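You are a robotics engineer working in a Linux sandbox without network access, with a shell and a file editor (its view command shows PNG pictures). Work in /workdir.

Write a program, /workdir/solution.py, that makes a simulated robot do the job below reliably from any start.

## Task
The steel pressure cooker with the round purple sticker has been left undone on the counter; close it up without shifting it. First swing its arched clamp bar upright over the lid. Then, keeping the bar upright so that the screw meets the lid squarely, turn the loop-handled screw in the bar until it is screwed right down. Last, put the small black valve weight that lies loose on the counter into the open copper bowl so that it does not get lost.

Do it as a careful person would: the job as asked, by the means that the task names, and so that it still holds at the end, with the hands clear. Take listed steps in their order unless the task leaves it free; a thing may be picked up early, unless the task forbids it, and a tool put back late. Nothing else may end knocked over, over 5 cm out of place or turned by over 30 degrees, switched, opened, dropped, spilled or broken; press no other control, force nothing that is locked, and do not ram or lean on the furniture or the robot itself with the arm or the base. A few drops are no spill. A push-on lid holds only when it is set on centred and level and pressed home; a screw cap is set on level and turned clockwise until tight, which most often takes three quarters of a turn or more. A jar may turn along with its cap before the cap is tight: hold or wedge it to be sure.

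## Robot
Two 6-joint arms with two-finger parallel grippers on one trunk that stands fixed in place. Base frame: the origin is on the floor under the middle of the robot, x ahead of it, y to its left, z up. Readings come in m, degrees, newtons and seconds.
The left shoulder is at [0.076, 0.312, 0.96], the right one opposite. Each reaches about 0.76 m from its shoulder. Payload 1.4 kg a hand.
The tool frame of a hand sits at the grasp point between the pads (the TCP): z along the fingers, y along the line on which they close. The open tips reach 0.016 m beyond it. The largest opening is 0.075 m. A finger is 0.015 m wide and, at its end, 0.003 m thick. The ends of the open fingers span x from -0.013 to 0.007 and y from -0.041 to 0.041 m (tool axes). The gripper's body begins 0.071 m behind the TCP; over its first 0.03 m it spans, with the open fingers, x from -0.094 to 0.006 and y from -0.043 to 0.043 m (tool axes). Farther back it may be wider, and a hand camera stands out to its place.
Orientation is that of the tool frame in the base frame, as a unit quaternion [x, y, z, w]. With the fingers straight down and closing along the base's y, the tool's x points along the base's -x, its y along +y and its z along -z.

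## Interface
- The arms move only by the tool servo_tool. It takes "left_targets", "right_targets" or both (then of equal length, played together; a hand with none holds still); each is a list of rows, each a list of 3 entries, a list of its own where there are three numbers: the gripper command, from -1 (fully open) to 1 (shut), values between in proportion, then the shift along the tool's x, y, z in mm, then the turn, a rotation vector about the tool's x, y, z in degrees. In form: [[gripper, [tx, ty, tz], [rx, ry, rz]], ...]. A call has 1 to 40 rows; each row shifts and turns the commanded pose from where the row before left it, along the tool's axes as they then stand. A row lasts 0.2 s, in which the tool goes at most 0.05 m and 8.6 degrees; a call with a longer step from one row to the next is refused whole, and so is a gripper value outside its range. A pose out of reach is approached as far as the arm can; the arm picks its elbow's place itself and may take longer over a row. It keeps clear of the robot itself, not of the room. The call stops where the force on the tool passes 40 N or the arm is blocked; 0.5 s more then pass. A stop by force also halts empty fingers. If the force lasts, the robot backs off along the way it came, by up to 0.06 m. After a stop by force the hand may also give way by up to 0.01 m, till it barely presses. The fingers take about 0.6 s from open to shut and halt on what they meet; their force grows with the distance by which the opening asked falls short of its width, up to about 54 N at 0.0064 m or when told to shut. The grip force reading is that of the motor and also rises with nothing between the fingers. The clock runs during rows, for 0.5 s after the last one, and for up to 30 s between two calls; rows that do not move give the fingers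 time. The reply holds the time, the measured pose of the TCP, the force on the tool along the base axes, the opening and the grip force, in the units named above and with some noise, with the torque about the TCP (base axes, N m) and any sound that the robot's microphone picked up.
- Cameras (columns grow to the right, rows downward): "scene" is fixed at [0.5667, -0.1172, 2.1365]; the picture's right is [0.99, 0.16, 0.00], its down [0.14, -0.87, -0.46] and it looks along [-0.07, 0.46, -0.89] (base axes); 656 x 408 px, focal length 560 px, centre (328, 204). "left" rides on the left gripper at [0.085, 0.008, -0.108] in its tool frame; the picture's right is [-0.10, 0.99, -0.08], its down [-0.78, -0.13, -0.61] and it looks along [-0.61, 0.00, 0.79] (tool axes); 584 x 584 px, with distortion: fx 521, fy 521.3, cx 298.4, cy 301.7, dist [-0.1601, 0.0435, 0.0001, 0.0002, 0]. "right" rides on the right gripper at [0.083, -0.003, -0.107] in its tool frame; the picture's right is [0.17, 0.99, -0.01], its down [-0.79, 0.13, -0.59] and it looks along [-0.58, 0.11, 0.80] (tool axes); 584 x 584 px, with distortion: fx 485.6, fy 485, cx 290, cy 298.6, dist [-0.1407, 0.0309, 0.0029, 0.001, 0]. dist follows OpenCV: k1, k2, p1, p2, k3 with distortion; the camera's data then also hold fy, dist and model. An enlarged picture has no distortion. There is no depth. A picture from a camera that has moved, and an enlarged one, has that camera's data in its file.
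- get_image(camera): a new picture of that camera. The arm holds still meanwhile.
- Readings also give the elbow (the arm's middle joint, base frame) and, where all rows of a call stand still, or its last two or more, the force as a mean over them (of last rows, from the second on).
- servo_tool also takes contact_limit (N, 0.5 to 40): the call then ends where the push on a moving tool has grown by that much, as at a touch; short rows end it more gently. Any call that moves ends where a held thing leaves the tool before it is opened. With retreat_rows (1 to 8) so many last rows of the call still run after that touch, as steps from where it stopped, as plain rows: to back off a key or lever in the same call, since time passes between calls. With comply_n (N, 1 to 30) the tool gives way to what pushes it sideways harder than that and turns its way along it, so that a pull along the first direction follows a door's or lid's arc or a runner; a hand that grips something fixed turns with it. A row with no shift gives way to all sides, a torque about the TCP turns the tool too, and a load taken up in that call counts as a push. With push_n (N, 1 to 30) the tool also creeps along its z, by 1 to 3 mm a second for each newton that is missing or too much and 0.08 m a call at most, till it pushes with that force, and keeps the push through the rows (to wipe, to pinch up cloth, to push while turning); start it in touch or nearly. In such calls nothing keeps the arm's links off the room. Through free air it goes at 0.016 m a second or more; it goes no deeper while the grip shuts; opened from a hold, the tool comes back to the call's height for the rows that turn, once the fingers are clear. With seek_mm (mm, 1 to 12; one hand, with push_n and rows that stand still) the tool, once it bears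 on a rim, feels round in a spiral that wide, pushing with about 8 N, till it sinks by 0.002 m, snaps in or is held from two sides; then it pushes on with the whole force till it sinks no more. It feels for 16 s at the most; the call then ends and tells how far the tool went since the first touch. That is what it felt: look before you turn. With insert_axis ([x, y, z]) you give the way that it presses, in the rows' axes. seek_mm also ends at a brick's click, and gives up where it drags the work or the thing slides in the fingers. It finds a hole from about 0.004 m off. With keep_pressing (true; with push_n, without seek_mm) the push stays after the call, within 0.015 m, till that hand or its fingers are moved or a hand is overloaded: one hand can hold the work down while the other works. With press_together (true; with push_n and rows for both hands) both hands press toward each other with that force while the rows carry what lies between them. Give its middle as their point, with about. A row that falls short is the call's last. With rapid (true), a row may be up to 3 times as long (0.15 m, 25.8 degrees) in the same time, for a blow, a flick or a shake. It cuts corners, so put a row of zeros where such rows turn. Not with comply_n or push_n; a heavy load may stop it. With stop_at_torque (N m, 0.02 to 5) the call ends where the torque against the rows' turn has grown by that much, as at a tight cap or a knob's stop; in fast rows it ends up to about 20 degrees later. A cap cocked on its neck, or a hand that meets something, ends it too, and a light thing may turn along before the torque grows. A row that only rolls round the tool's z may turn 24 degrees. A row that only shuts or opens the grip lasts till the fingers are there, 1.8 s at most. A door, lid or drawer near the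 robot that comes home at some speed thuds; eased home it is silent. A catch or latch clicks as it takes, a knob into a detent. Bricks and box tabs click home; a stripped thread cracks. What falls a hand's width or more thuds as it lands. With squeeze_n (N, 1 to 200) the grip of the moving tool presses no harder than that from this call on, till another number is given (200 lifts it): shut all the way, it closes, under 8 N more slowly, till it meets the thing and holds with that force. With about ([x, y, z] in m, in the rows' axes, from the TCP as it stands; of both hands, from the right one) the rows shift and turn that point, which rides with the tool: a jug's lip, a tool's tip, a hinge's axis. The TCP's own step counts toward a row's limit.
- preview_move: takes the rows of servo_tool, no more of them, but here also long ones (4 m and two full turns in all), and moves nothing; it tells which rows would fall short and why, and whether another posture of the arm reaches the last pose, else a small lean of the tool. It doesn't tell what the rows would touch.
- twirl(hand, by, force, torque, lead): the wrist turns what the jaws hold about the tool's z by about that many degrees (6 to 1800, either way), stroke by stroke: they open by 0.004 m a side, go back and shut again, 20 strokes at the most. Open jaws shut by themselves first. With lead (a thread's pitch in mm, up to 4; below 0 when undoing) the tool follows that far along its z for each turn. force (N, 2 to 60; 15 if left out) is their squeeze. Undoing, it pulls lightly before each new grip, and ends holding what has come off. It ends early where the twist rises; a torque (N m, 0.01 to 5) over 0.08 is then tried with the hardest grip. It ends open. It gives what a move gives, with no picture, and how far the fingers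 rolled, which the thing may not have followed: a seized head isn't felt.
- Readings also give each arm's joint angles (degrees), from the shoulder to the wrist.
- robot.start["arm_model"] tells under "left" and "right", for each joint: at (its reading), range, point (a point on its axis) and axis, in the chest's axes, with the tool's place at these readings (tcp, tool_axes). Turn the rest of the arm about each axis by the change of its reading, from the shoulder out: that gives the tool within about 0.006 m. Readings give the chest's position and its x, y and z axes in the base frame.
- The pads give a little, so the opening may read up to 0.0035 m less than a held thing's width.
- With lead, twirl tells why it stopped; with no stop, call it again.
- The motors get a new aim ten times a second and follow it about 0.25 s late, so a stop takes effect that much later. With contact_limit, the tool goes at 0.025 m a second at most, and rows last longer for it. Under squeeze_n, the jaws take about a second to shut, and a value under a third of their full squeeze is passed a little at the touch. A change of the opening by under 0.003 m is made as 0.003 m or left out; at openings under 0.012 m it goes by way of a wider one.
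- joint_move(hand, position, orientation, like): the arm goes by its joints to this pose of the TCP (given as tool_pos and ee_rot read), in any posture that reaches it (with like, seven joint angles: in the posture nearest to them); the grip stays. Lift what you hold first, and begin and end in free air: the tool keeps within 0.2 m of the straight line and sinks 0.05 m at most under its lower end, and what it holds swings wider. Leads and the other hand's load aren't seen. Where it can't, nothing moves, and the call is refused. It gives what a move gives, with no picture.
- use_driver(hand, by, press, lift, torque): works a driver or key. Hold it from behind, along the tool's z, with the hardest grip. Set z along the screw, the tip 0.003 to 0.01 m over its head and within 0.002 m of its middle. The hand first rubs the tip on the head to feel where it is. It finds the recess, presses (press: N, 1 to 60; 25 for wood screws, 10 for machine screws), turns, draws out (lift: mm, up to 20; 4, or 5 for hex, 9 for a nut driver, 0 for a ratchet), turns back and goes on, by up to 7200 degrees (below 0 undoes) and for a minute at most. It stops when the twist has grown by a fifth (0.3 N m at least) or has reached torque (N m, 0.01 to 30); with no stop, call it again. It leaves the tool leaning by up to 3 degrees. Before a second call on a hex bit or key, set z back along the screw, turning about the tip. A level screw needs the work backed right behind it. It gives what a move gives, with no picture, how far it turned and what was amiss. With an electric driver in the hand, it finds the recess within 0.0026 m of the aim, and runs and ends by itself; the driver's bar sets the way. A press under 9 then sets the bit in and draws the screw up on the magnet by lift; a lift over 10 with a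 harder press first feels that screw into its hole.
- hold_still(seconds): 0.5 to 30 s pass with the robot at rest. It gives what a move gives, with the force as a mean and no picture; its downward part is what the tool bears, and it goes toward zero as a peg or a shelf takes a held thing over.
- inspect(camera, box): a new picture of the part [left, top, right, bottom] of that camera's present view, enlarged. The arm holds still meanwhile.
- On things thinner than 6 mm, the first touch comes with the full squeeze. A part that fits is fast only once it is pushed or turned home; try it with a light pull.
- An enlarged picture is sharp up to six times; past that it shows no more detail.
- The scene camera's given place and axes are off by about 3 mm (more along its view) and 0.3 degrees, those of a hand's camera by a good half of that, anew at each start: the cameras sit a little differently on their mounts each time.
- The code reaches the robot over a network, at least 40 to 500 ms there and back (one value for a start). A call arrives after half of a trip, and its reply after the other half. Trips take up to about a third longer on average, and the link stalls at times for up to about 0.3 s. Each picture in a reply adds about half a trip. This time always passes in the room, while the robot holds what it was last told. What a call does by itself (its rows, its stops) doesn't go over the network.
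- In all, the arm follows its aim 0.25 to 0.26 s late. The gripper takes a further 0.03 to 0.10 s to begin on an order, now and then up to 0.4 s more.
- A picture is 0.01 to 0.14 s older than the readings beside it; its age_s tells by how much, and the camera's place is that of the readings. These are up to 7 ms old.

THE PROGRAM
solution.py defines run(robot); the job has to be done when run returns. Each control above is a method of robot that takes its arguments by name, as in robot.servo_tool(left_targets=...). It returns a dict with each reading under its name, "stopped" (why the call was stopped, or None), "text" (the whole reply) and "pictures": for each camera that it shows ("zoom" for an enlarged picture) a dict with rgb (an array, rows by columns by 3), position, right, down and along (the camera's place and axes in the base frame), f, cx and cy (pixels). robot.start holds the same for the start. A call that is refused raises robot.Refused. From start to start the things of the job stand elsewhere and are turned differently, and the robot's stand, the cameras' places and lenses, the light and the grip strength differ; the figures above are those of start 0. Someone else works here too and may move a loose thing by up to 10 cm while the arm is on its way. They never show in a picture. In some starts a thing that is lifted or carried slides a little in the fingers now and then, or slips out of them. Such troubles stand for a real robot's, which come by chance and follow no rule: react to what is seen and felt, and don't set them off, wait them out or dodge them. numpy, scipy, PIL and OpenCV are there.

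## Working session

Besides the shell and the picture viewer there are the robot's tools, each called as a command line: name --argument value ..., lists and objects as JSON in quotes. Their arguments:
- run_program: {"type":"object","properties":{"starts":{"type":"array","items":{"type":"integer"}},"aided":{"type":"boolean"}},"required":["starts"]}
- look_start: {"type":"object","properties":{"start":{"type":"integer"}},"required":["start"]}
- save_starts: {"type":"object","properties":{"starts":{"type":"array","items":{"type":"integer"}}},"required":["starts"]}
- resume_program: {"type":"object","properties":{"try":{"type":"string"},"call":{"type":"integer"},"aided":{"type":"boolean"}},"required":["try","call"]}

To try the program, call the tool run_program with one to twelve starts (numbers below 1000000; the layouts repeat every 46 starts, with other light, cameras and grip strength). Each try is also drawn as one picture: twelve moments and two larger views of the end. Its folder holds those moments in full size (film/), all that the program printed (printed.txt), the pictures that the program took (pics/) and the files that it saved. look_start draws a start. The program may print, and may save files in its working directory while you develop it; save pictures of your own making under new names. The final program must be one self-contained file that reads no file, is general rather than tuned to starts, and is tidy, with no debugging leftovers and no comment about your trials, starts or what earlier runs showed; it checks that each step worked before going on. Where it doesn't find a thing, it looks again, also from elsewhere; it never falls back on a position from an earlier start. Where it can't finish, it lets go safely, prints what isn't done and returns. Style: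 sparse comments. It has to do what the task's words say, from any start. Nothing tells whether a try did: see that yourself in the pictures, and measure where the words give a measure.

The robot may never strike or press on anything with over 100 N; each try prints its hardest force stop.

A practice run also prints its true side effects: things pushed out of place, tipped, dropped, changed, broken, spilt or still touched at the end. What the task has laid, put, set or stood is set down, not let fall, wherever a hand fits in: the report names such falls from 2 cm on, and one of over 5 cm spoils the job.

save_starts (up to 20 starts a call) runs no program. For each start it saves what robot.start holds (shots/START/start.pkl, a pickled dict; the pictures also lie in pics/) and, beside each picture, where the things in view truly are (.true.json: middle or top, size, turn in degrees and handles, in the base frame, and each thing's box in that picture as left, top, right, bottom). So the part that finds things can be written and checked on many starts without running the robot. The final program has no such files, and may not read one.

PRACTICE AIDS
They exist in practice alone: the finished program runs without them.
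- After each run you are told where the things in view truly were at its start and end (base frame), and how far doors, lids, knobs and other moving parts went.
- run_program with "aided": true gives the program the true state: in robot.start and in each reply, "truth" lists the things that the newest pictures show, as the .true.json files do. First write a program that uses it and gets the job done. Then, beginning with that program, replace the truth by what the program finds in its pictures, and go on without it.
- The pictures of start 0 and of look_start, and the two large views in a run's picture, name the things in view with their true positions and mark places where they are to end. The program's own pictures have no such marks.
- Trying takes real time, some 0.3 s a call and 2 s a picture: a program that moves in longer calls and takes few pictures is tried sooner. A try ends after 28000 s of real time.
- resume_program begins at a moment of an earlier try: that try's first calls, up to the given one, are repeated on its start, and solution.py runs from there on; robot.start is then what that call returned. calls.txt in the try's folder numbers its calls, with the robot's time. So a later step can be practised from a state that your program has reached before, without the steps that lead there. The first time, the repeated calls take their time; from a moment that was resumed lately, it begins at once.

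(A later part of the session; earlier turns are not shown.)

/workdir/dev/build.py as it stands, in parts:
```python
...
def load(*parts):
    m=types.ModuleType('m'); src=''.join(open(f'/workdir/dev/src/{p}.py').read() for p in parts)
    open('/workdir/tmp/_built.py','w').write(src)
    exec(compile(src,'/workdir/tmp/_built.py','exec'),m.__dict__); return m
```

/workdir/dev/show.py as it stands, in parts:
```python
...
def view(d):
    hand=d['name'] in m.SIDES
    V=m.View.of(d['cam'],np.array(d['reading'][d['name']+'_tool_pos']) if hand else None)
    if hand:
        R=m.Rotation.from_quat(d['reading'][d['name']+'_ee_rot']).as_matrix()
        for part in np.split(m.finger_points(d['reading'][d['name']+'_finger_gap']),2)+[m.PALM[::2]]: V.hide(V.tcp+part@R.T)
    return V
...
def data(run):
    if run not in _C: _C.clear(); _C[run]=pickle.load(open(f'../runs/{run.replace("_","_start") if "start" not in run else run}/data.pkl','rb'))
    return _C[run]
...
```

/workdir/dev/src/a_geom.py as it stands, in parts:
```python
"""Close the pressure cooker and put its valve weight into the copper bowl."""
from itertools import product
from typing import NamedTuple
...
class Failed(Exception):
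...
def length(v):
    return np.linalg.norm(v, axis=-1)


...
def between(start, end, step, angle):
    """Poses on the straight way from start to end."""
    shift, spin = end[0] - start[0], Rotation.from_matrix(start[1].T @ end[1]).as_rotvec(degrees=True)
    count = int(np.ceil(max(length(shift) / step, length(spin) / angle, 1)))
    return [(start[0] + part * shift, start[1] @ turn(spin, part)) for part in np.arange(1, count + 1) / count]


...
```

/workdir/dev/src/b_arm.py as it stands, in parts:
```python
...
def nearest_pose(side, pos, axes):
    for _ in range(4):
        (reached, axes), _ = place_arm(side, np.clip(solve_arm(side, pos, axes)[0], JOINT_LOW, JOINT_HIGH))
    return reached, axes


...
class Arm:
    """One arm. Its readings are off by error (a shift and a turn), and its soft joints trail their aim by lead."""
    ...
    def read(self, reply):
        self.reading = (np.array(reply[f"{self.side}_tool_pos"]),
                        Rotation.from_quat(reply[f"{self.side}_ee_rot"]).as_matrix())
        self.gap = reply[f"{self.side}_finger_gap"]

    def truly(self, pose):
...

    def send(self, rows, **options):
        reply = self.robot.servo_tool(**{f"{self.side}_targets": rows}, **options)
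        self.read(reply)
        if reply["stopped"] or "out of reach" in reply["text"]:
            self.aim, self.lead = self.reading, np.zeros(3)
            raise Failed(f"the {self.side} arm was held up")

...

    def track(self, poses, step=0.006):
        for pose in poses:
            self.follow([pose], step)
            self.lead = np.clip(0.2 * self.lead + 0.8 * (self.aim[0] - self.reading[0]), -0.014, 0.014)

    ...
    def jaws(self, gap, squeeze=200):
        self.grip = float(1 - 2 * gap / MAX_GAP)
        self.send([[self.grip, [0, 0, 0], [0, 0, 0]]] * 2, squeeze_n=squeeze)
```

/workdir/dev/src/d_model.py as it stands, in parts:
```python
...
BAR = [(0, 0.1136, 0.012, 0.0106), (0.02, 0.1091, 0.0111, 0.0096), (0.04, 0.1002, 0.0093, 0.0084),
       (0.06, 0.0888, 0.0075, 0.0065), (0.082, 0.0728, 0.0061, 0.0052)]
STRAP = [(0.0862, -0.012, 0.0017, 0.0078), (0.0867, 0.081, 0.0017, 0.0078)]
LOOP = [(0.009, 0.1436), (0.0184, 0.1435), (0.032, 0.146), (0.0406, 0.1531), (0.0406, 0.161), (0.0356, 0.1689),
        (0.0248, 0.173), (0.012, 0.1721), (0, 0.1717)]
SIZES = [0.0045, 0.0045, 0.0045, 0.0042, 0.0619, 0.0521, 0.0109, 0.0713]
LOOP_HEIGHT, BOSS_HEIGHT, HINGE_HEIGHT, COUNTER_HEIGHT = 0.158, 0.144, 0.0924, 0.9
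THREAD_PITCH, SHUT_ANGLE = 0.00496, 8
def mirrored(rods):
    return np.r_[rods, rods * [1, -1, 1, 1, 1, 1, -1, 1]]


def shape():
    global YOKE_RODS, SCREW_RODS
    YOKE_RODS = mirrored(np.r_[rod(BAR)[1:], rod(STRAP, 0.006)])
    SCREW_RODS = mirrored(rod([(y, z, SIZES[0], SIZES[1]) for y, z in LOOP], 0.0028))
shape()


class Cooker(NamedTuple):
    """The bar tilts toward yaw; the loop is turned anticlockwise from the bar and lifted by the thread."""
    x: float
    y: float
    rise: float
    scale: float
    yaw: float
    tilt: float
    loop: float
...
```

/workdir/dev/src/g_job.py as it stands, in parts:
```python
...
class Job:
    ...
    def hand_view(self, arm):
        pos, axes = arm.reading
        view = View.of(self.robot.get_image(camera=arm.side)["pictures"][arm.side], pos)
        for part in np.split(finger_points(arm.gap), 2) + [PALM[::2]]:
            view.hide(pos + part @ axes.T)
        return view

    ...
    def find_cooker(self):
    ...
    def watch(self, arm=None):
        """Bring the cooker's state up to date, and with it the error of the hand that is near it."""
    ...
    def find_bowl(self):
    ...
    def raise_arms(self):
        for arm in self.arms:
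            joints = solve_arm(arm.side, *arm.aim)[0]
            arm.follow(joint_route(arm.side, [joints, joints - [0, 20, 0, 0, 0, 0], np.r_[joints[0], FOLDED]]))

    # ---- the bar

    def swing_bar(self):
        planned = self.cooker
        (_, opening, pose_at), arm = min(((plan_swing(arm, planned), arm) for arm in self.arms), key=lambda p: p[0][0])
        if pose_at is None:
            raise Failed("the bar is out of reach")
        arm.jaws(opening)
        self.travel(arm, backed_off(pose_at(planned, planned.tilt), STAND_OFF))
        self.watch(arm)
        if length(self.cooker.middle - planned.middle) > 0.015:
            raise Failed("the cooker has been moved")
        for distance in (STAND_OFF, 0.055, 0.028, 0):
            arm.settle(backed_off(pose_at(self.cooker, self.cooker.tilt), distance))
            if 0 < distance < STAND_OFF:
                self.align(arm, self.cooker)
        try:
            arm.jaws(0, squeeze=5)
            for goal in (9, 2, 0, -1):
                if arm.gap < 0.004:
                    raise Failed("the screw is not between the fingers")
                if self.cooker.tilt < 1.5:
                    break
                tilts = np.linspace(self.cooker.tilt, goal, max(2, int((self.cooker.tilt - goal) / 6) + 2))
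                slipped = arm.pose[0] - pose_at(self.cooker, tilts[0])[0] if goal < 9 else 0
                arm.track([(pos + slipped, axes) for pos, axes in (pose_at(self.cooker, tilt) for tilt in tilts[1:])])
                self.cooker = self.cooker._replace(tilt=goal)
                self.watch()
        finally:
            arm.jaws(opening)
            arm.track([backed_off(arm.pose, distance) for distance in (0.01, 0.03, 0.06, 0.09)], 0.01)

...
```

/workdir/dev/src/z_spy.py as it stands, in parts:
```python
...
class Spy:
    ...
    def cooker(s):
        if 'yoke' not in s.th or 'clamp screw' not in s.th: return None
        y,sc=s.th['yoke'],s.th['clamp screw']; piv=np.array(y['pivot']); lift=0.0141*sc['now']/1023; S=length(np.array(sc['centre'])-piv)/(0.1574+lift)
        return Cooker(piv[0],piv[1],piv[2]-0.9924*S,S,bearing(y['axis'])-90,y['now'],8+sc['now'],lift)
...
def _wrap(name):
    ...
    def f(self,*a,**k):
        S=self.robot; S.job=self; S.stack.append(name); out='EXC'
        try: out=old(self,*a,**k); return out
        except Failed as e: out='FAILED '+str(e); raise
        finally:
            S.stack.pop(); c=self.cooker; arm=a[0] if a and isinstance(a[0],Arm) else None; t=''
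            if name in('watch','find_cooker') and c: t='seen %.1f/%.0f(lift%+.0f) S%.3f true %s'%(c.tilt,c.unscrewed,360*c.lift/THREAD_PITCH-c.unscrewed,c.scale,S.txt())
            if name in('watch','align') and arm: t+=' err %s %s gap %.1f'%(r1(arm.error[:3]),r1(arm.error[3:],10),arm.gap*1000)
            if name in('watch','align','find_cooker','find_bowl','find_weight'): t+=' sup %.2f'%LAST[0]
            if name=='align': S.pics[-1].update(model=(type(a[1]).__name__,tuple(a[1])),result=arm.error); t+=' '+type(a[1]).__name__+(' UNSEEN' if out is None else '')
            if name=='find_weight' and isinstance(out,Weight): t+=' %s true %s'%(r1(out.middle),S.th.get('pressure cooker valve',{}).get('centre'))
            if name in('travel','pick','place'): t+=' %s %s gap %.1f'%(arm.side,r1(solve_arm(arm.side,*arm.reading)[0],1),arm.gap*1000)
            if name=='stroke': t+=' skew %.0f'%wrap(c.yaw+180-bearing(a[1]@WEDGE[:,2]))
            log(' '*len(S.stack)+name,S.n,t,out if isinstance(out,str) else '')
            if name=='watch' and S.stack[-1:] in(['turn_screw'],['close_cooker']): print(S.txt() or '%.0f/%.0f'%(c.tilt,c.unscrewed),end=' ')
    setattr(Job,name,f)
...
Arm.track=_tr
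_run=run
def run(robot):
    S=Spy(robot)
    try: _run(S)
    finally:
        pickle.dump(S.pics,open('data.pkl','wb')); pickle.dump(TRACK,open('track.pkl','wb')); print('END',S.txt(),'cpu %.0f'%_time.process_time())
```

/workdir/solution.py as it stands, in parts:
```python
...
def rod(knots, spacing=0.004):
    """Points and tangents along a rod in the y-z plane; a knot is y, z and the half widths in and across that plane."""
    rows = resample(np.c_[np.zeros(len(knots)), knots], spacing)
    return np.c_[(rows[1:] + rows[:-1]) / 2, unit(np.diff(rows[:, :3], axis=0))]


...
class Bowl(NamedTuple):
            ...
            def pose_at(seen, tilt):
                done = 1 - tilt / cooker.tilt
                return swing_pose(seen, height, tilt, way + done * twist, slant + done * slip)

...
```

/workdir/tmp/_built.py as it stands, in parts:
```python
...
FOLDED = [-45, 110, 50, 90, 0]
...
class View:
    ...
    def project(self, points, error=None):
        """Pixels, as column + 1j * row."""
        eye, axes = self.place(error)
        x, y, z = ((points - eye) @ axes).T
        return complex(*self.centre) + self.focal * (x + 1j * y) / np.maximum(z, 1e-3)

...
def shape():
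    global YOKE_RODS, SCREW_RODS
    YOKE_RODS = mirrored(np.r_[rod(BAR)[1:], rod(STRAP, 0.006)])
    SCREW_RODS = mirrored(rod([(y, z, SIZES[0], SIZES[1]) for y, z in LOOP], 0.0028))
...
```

```bash
cd /workdir/dev; cat show.py vis.py build.py common.py t_plan.py; ls
```

```text
# show.py run:call[:x] ... draws the saved pictures with the model held at that time
import build,sys
from vis import *
from common import montage
m=build.load('a_geom','b_arm','c_view','d_model','e_find','f_plan','g_job')
def view(d):
    hand=d['name'] in m.SIDES
    V=m.View.of(d['cam'],np.array(d['reading'][d['name']+'_tool_pos']) if hand else None)
    if hand:
        R=m.Rotation.from_quat(d['reading'][d['name']+'_ee_rot']).as_matrix()
        for part in np.split(m.finger_points(d['reading'][d['name']+'_finger_gap']),2)+[m.PALM[::2]]: V.hide(V.tcp+part@R.T)
    return V
_C={}
def data(run):
    if run not in _C: _C.clear(); _C[run]=pickle.load(open(f'../runs/{run.replace("_","_start") if "start" not in run else run}/data.pkl','rb'))
    return _C[run]
if __name__=='__main__':
    ims=[]
    for a in sys.argv[1:]:
        run,ns=a.split(':'); D=data(run)
        for n in map(int,ns.split(',')):
            i=[k for k,d in enumerate(D) if d['n']<=n][-1]; d=D[i]; V=view(d); k=400/V.rgb.shape[0]
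            if 'model' in d: im=draw(m,V,getattr(m,d['model'][0])(*d['model'][1]),d['result'],k)
            elif d['name']=='zoom' and ('watch' in d['tag'] or 'find_cooker' in d['tag']) and D[min(i+1,len(D)-1)]['cooker']: im=draw(m,V,m.Cooker(*D[min(i+1,len(D)-1)]['cooker']),None,k)
            else: im=cv2.resize(V.rgb,None,fx=k,fy=k)
            if d['name']=='zoom': im=im[:,im.shape[1]//2-200:im.shape[1]//2+200].copy()
            if d['name']=='scene': im=cv2.resize(im,(400,250),interpolation=cv2.INTER_AREA)
            cv2.putText(im,'%s:%d'%(run,d['n']),(2,14),0,.5,(255,255,0)); ims.append(im)
    montage(ims,min(4,len(ims)),'../tmp/a.png')
import numpy as np,cv2,pickle,glob
np.set_printoptions(precision=4,suppress=True,linewidth=160)
def true_cooker(m,th):
    y,sc=th['yoke'],th['clamp screw']
    piv=np.array(y['pivot']); lift=0.0141*sc['now']/1023
    S=m.length(np.array(sc['centre'])-piv)/(0.1574+lift)
    return m.Cooker(piv[0],piv[1],piv[2]-0.9924*S,S,m.bearing(y['axis'])-90,y['now'],(8+sc['now'])%180,lift)
def draw(m,V,model,err=None,k=1,im=None):
    im=cv2.resize(V.rgb,None,fx=k,fy=k,interpolation=cv2.INTER_CUBIC if k>1 else cv2.INTER_AREA) if im is None else im
    p,n,sh=V.trace(model,err); b=V.match(model,err)[0]
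    for q,t,w in zip(p[sh],n[sh]*1j,b[sh]):
        a=((q+.5+.5j)*k-.5-.5j)
        cv2.line(im,*[(int(z.real*16),int(z.imag*16)) for z in (a-t*1.2,a+t*1.2)],(0,255,0) if w>0.3 else (255,0,0),1,cv2.LINE_AA,4)
    return im
import sys,types
def load(*parts):
    m=types.ModuleType('m'); src=''.join(open(f'/workdir/dev/src/{p}.py').read() for p in parts)
    open('/workdir/tmp/_built.py','w').write(src)
    exec(compile(src,'/workdir/tmp/_built.py','exec'),m.__dict__); return m
import pickle, json, numpy as np, cv2, glob, os
def load(s):
    st=pickle.load(open(f'/workdir/shots/{s}/start.pkl','rb'))
    th={}
    for c in ['left','right','scene']:
        for t in json.load(open(f'/workdir/shots/{s}/pics/000_{c}.true.json'))['things']:
            th[t['name']]=t if c=='scene' else {k:v for k,v in t.items() if k!='box'}
    return st,th
def pick(th,key):
    for n,t in th.items():
        if n.startswith(key): return t
def starts():
    return sorted(int(os.path.basename(p)) for p in glob.glob('/workdir/shots/*'))
def montage(ims,cols,path):
    h=max(i.shape[0] for i in ims); w=max(i.shape[1] for i in ims)
    rows=(len(ims)+cols-1)//cols
    M=np.zeros((rows*h,cols*w,3),np.uint8)
    for k,i in enumerate(ims):
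        M[k//cols*h:k//cols*h+i.shape[0],k%cols*w:k%cols*w+i.shape[1]]=i
    cv2.imwrite(path,M[...,::-1])
import build,time,types,sys
from vis import *
from common import *
from multiprocessing import Pool
m=build.load('a_geom','b_arm','c_view','d_model','e_find','f_plan')
def pr(a): return 'p%d s%d'%(-np.degrees(np.arcsin(a[2,2])),np.degrees(np.arcsin(a[2,1])))
def one(s):
    st,th=load(s); T={k:pick(th,k) for k in ('yoke','clamp screw','pressure cooker valve','copper')}; c=true_cooker(m,T); t=time.time()
    arms=[m.Arm(types.SimpleNamespace(start=st),k) for k in m.SIDES]
    (cost,R),A=min([(m.plan_push(a,c),a) for a in arms],key=lambda p:p[0][0]); u=c._replace(tilt=0,lift=0,loop=8)
    sp=lambda a,p:m.solve_arm(a.side,*p)[1]*1000
    txt='%d %s k%d %s sp%d'%(s,A.side[0],m.wrap(c.yaw+180-m.bearing(R@m.WEDGE[:,2])),pr(R@m.WEDGE),sp(A,m.push_pose(c,R,m.stroke_point(140,.029))))
    w=m.Weight(*T['pressure cooker valve']['centre'][:2],c.counter,c.scale); b=m.Bowl(*T['copper']['centre'][:2],c.counter,c.scale); O=[]
    for a in arms:
        k,rel=m.plan_release(a,b,u); k2,pk=m.plan_pick(a,w,b,u,rel)
        O.append((k+k2,' |%s %.0f fall%.0f %s sp%d'%(a.side[0],k,((rel[0]+rel[1]@m.HOLD)[2]-c.counter-0.014)*1000,pr(rel[1]),sp(a,rel))+' |%.0f %s sp%d hi%d room%d'%(k2,pr(pk[1]),sp(a,pk),1000*(pk[0]+pk[1]@m.HOLD-w.middle)[2],28-4*m.crowding(u,a.side,pk,.044)**.5)))
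    return txt+min(O)[1] if min(O)[0]>38 or cost>6 else ''
with Pool(2) as p: print('\n'.join(filter(None,p.map(one,range(46)))))
build.py
calib.py
common.py
d.py
e1.py
e2.py
e3.py
e4.py
kin.py
lib0.py
mk.sh
rect.py
show.py
src
t1.py
t10.py
t11.py
t12.py
t2.py
t3.py
t4.py
t5.py
t6.py
t7.py
t8.py
t9.py
t_plan.py
tab.py
vis.py
```

```bash
cd /workdir; grep -h -A1 STOP runs/014_start15/log.txt runs/014_start9/log.txt | cut -c1-330; cat runs/014_start9/printed.txt | cut -c1-400 | tail -8; cd dev; cat > t13.py <<'E'
from show import *
D=data('014_9'); S=[d for d in D if d['name']=='scene']
print([d['n'] for d in S]); print(S[-1]['truth']['pressure cooker valve']); print(S[0]['truth']['pressure cooker valve'])
a=S[-1]['cam']['rgb']; V=view(S[-1]); p=V.project(np.array(S[-1]['truth']['pressure cooker valve']['centre'])); x,y=int(p.real),int(p.imag)
b=cv2.resize(a[y-25:y+26,x-25:x+26],(408,408),interpolation=cv2.INTER_CUBIC)
D=data('014_14'); z=[d for d in D if d['name']=='zoom'][-1]['cam']['rgb']; print(z.shape)
cv2.imwrite('../tmp/a.png',np.hstack([a,b,cv2.resize(z,(int(408*z.shape[1]/z.shape[0]),408))])[...,::-1])
E
python3 t13.py
```

```text
STOP out of reach, approached as far as the arm can: row 1 (row 1: the arm is stretched; short by 0.0 m and 3.0 degrees)
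right_tool_pos: [0.288, -0.2985, 1.1631]
--
STOP out of reach, approached as far as the arm can: row 19 (row 19: the arm is stretched; short by 0.007 m and 0.0 degrees)
right_tool_pos: [0.288, -0.2985, 1.1631]
--
STOP stopped in row 2 (left hand): the held thing left the tool; the commanded pose is now the measured one
 swing_bar 25  FAILED the left arm was held up
--
STOP stopped in row 7 (left hand): the held thing left the tool; the commanded pose is now the measured one
 pick 212  left [-43, -11, 113, 38, 88, 1] gap 6.4 FAILED the left arm was held up
STOP 20 ['close_cooker', 'swing_bar'] stopped in row 2 (left hand): the held thing left the tool; the commanded pose is now the measured one
FAILED the left arm was held up
2/980/11mm/13 2/980/11mm/13 2/980/11mm/13 0/784/11mm/13 0/604/11mm/12 0/422/10mm/12 -0/241/10mm/12 0/64/10mm/12 0/0/10mm/12 STOP 212 ['stow_weight', 'pick'] stopped in row 7 (left hand): the held thing left the tool; the commanded pose is now the measured one
FAILED the left arm was held up
FAILED the weight is not in sight
END 0/0/10mm/12 cpu 64
[0, 3, 5, 27, 29, 198, 200, 214, 216]
{'name': 'pressure cooker valve weight', 'centre': [0.303, 0.538, 0.934], 'size': [0.022, 0.022, 0.02], 'yaw': -157.0, 'tilt': 80, 'foot_top_z': [0.918, 0.949]}
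{'name': 'pressure cooker valve weight', 'centre': [0.332, 0.531, 0.934], 'size': [0.022, 0.022, 0.02], 'yaw': 168.0, 'tilt': 0, 'foot_top_z': [0.924, 0.944]}
(408, 656, 3)
```

View /workdir/tmp/a.png

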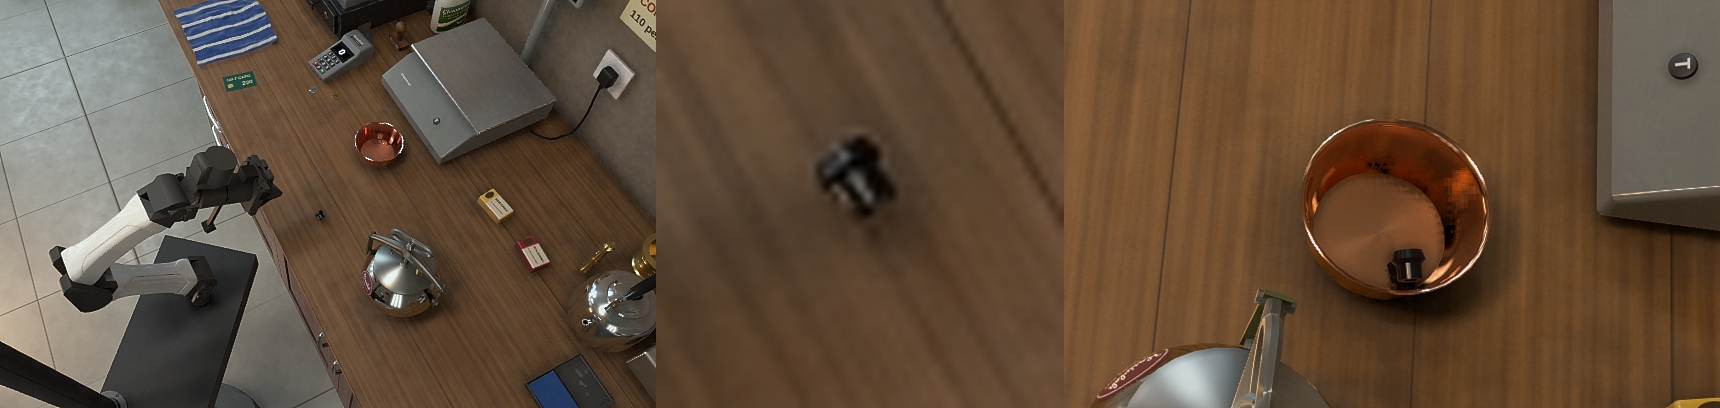

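```bash
cd /workdir/dev; python3 - <<'E'
import re
p='src/b_arm.py'; s=open(p).read()
a=s.index("    def send(self"); b=s.index("    def track(self")
s=s[:a]+'''    def anchor(self):
        """Rows are steps from an aim that the robot doesn't tell; a move by the joints sets that aim."""
        pos, axes = self.aim
        try:
            self.read(self.robot.joint_move(hand=self.side, position=pos.tolist(), like=self.joints,
                                            orientation=Rotation.from_matrix(axes).as_quat().tolist()))
        except self.robot.Refused:
            pass

    def send(self, rows, **options):
        """Tells whether the rows were run to their end."""
        reply = self.robot.servo_tool(**{f"{self.side}_targets": rows}, **options)
        self.read(reply)
        if not reply["stopped"] and "out of reach" not in reply["text"]:
            return True
        self.aim = self.reading
        if reply["stopped"]:
            self.lead = np.zeros(3)
            raise Failed(reply["stopped"])
        return False

    def follow(self, poses, step=0.035):
        goals = [(pos + self.lead, axes) for pos, axes in map(self.as_read, poses)]
        while goals:
            aims = [self.aim]
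            for goal in goals:
                for pose in between(aims[-1], goal, step, 7):
                    aims += between(aims[-1], nearest_pose(self.side, *pose), 0.045, 8)
            rows = [[self.grip, ((end[0] - start[0]) @ start[1] * 1000).tolist(),
                     Rotation.from_matrix(start[1].T @ end[1]).as_rotvec(degrees=True).tolist()]
                    for start, end in zip(aims, aims[1:])]
            self.aim = aims[-1]
            if all(self.send(rows[first:first + 40]) for first in range(0, len(rows), 40)):
                return
            del goals[:1 + np.argmin([length(pos - self.reading[0]) for pos, _ in goals])]

'''+s[b:]
s=s.replace('''        self.gap = reply[f"{self.side}_finger_gap"]
''','''        self.gap, self.joints = reply[f"{self.side}_finger_gap"], list(reply[f"{self.side}_joint angles"])
''')
s=s.replace('''        self.send([[self.grip, [0, 0, 0], [0, 0, 0]]] * 2, squeeze_n=squeeze)
''','''        for _ in range(3):
            with suppress(Failed):
                self.send([[self.grip, [0, 0, 0], [0, 0, 0]]] * 2, squeeze_n=squeeze)
                return
''')
s=s.replace('''        try:
            self.read(self.robot.joint_move(''','''        with suppress(self.robot.Refused):
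            self.read(self.robot.joint_move(''').replace('''        except self.robot.Refused:
            pass
''','')
open(p,'w').write(s)
p='src/a_geom.py'; s=open(p).read()
s=s.replace("from itertools import product","from contextlib import suppress\nfrom itertools import product"); open(p,'w').write(s)

p='src/d_model.py'; s=open(p).read()
s=s.replace("SIZES = [0.0045, 0.0045, 0.0045, 0.0042, 0.0619, 0.0521, 0.0109, 0.0713]\n","ROD_RADIUS, LID_RADIUS, LID_HEIGHT, CUP_RADIUS, CUP_HEIGHT = 0.0045, 0.0619, 0.0521, 0.0109, 0.0713\n")
a=s.index("def shape():"); b=s.index("class Cooker")
s=s[:a]+'''YOKE_RODS = mirrored(np.r_[rod(BAR)[1:], rod(STRAP, 0.006)])
SCREW_RODS = mirrored(rod([(y, z, ROD_RADIUS, ROD_RADIUS) for y, z in LOOP], 0.0028))


'''+s[b:]
for k,n in ((2,'ROD_RADIUS'),(4,'LID_RADIUS'),(5,'LID_HEIGHT'),(6,'CUP_RADIUS'),(7,'CUP_HEIGHT')): s=s.replace('SIZES[%d]'%k,n)
open(p,'w').write(s)
p='src/e_find.py'; s=open(p).read()
for k,n in ((4,'LID_RADIUS'),(5,'LID_HEIGHT')): s=s.replace('SIZES[%d]'%k,n)
open(p,'w').write(s)

p='src/g_job.py'; s=open(p).read()
a=s.index("            arm.jaws(0, squeeze=5)"); b=s.index("        finally:\n            arm.jaws(opening)")
s=s[:a]+'''            arm.jaws(0, squeeze=OPT.get("squeeze", 5))
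            home, aimed = self.cooker, self.cooker.tilt
            self.watch()
            for goal in (55, 40, 25, 10, 2, 0, -1):
                if arm.gap < 0.004:
                    raise Failed("the screw is not between the fingers")
                if self.cooker.tilt < 1.5:
                    break
                tilts = np.linspace(aimed, max(aimed - (self.cooker.tilt - goal), goal - 10), 4)
                arm.follow([pose_at(home, tilt) for tilt in tilts[1:]], 0.006)
                aimed, self.cooker = tilts[-1], self.cooker._replace(tilt=goal)
                self.watch()
                if OPT.get("hand"): self.hand_view(arm)
'''+s[b:]
open(p,'w').write(s)

p='src/z_spy.py'; s=open(p).read()
s=s.replace("(['turn_screw'],['close_cooker'])","(['turn_screw'],['close_cooker'],['swing_bar']*OPT.get('swing',0))")
s=s.replace('''_run=run
''','''_send=Arm.send; SENT=[]
def _sd(self,rows,**k):
    aim=self.aim
    try: return _send(self,rows,**k)
    finally: SENT.append(dict(n=self.robot.n,tag='/'.join(self.robot.stack),side=self.side,aim=aim,reading=self.reading,joints=self.joints,gap=self.gap,error=self.error,lead=self.lead))
Arm.send=_sd
_run=run
if OPT.get('swing'):
    def _run(robot):
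        job=Job(robot); job.raise_arms()
        try: job.find_cooker(); job.find_bowl(); job.swing_bar(); job.watch(); print(job.busy.side[0],'gap%.0f'%(job.busy.gap*1000),end=' ')
        except Failed as e: print('FAILED',e)
''').replace("pickle.dump(TRACK,open('track.pkl','wb'));","pickle.dump(TRACK,open('track.pkl','wb')); pickle.dump(SENT,open('sent.pkl','wb'));")
open(p,'w').write(s)
E
cat > mk.sh <<'E'
#!/bin/bash
# mk.sh final | mk.sh "swing=1,squeeze=3"
cd /workdir/dev; cat src/{a_geom,b_arm,c_view,d_model,e_find,f_plan,g_job}.py > ../solution.py
[ "$1" = final ] || { echo "OPT=dict($1)"; cat src/z_spy.py; } >> ../solution.py
python3 -m py_compile ../solution.py && wc -l ../solution.py
E
python3 - <<'E'
import pickle
st=pickle.load(open('/workdir/shots/0/start.pkl','rb')); print([k for k in st if 'left' in k])
E
./mk.sh "swing=1,hand=1"
```

```text
['left_tool_pos', 'left_ee_rot', 'left_contact_force', 'left_torque', 'left_finger_gap', 'left_gripper_force', 'left_joint angles', 'left_elbow']
1182 ../solution.py
```

```bash
cd /workdir/dev; python3 - <<'E'
p='src/g_job.py'; s=open(p).read()
s=s.replace('''np.r_[joints[0], FOLDED]]))

    # ---- the bar''','''np.r_[joints[0], FOLDED]]))
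            arm.anchor()

    # ---- the bar''')
open(p,'w').write(s)
E
./mk.sh "swing=1,hand=1"
```

```text
1183 ../solution.py
```

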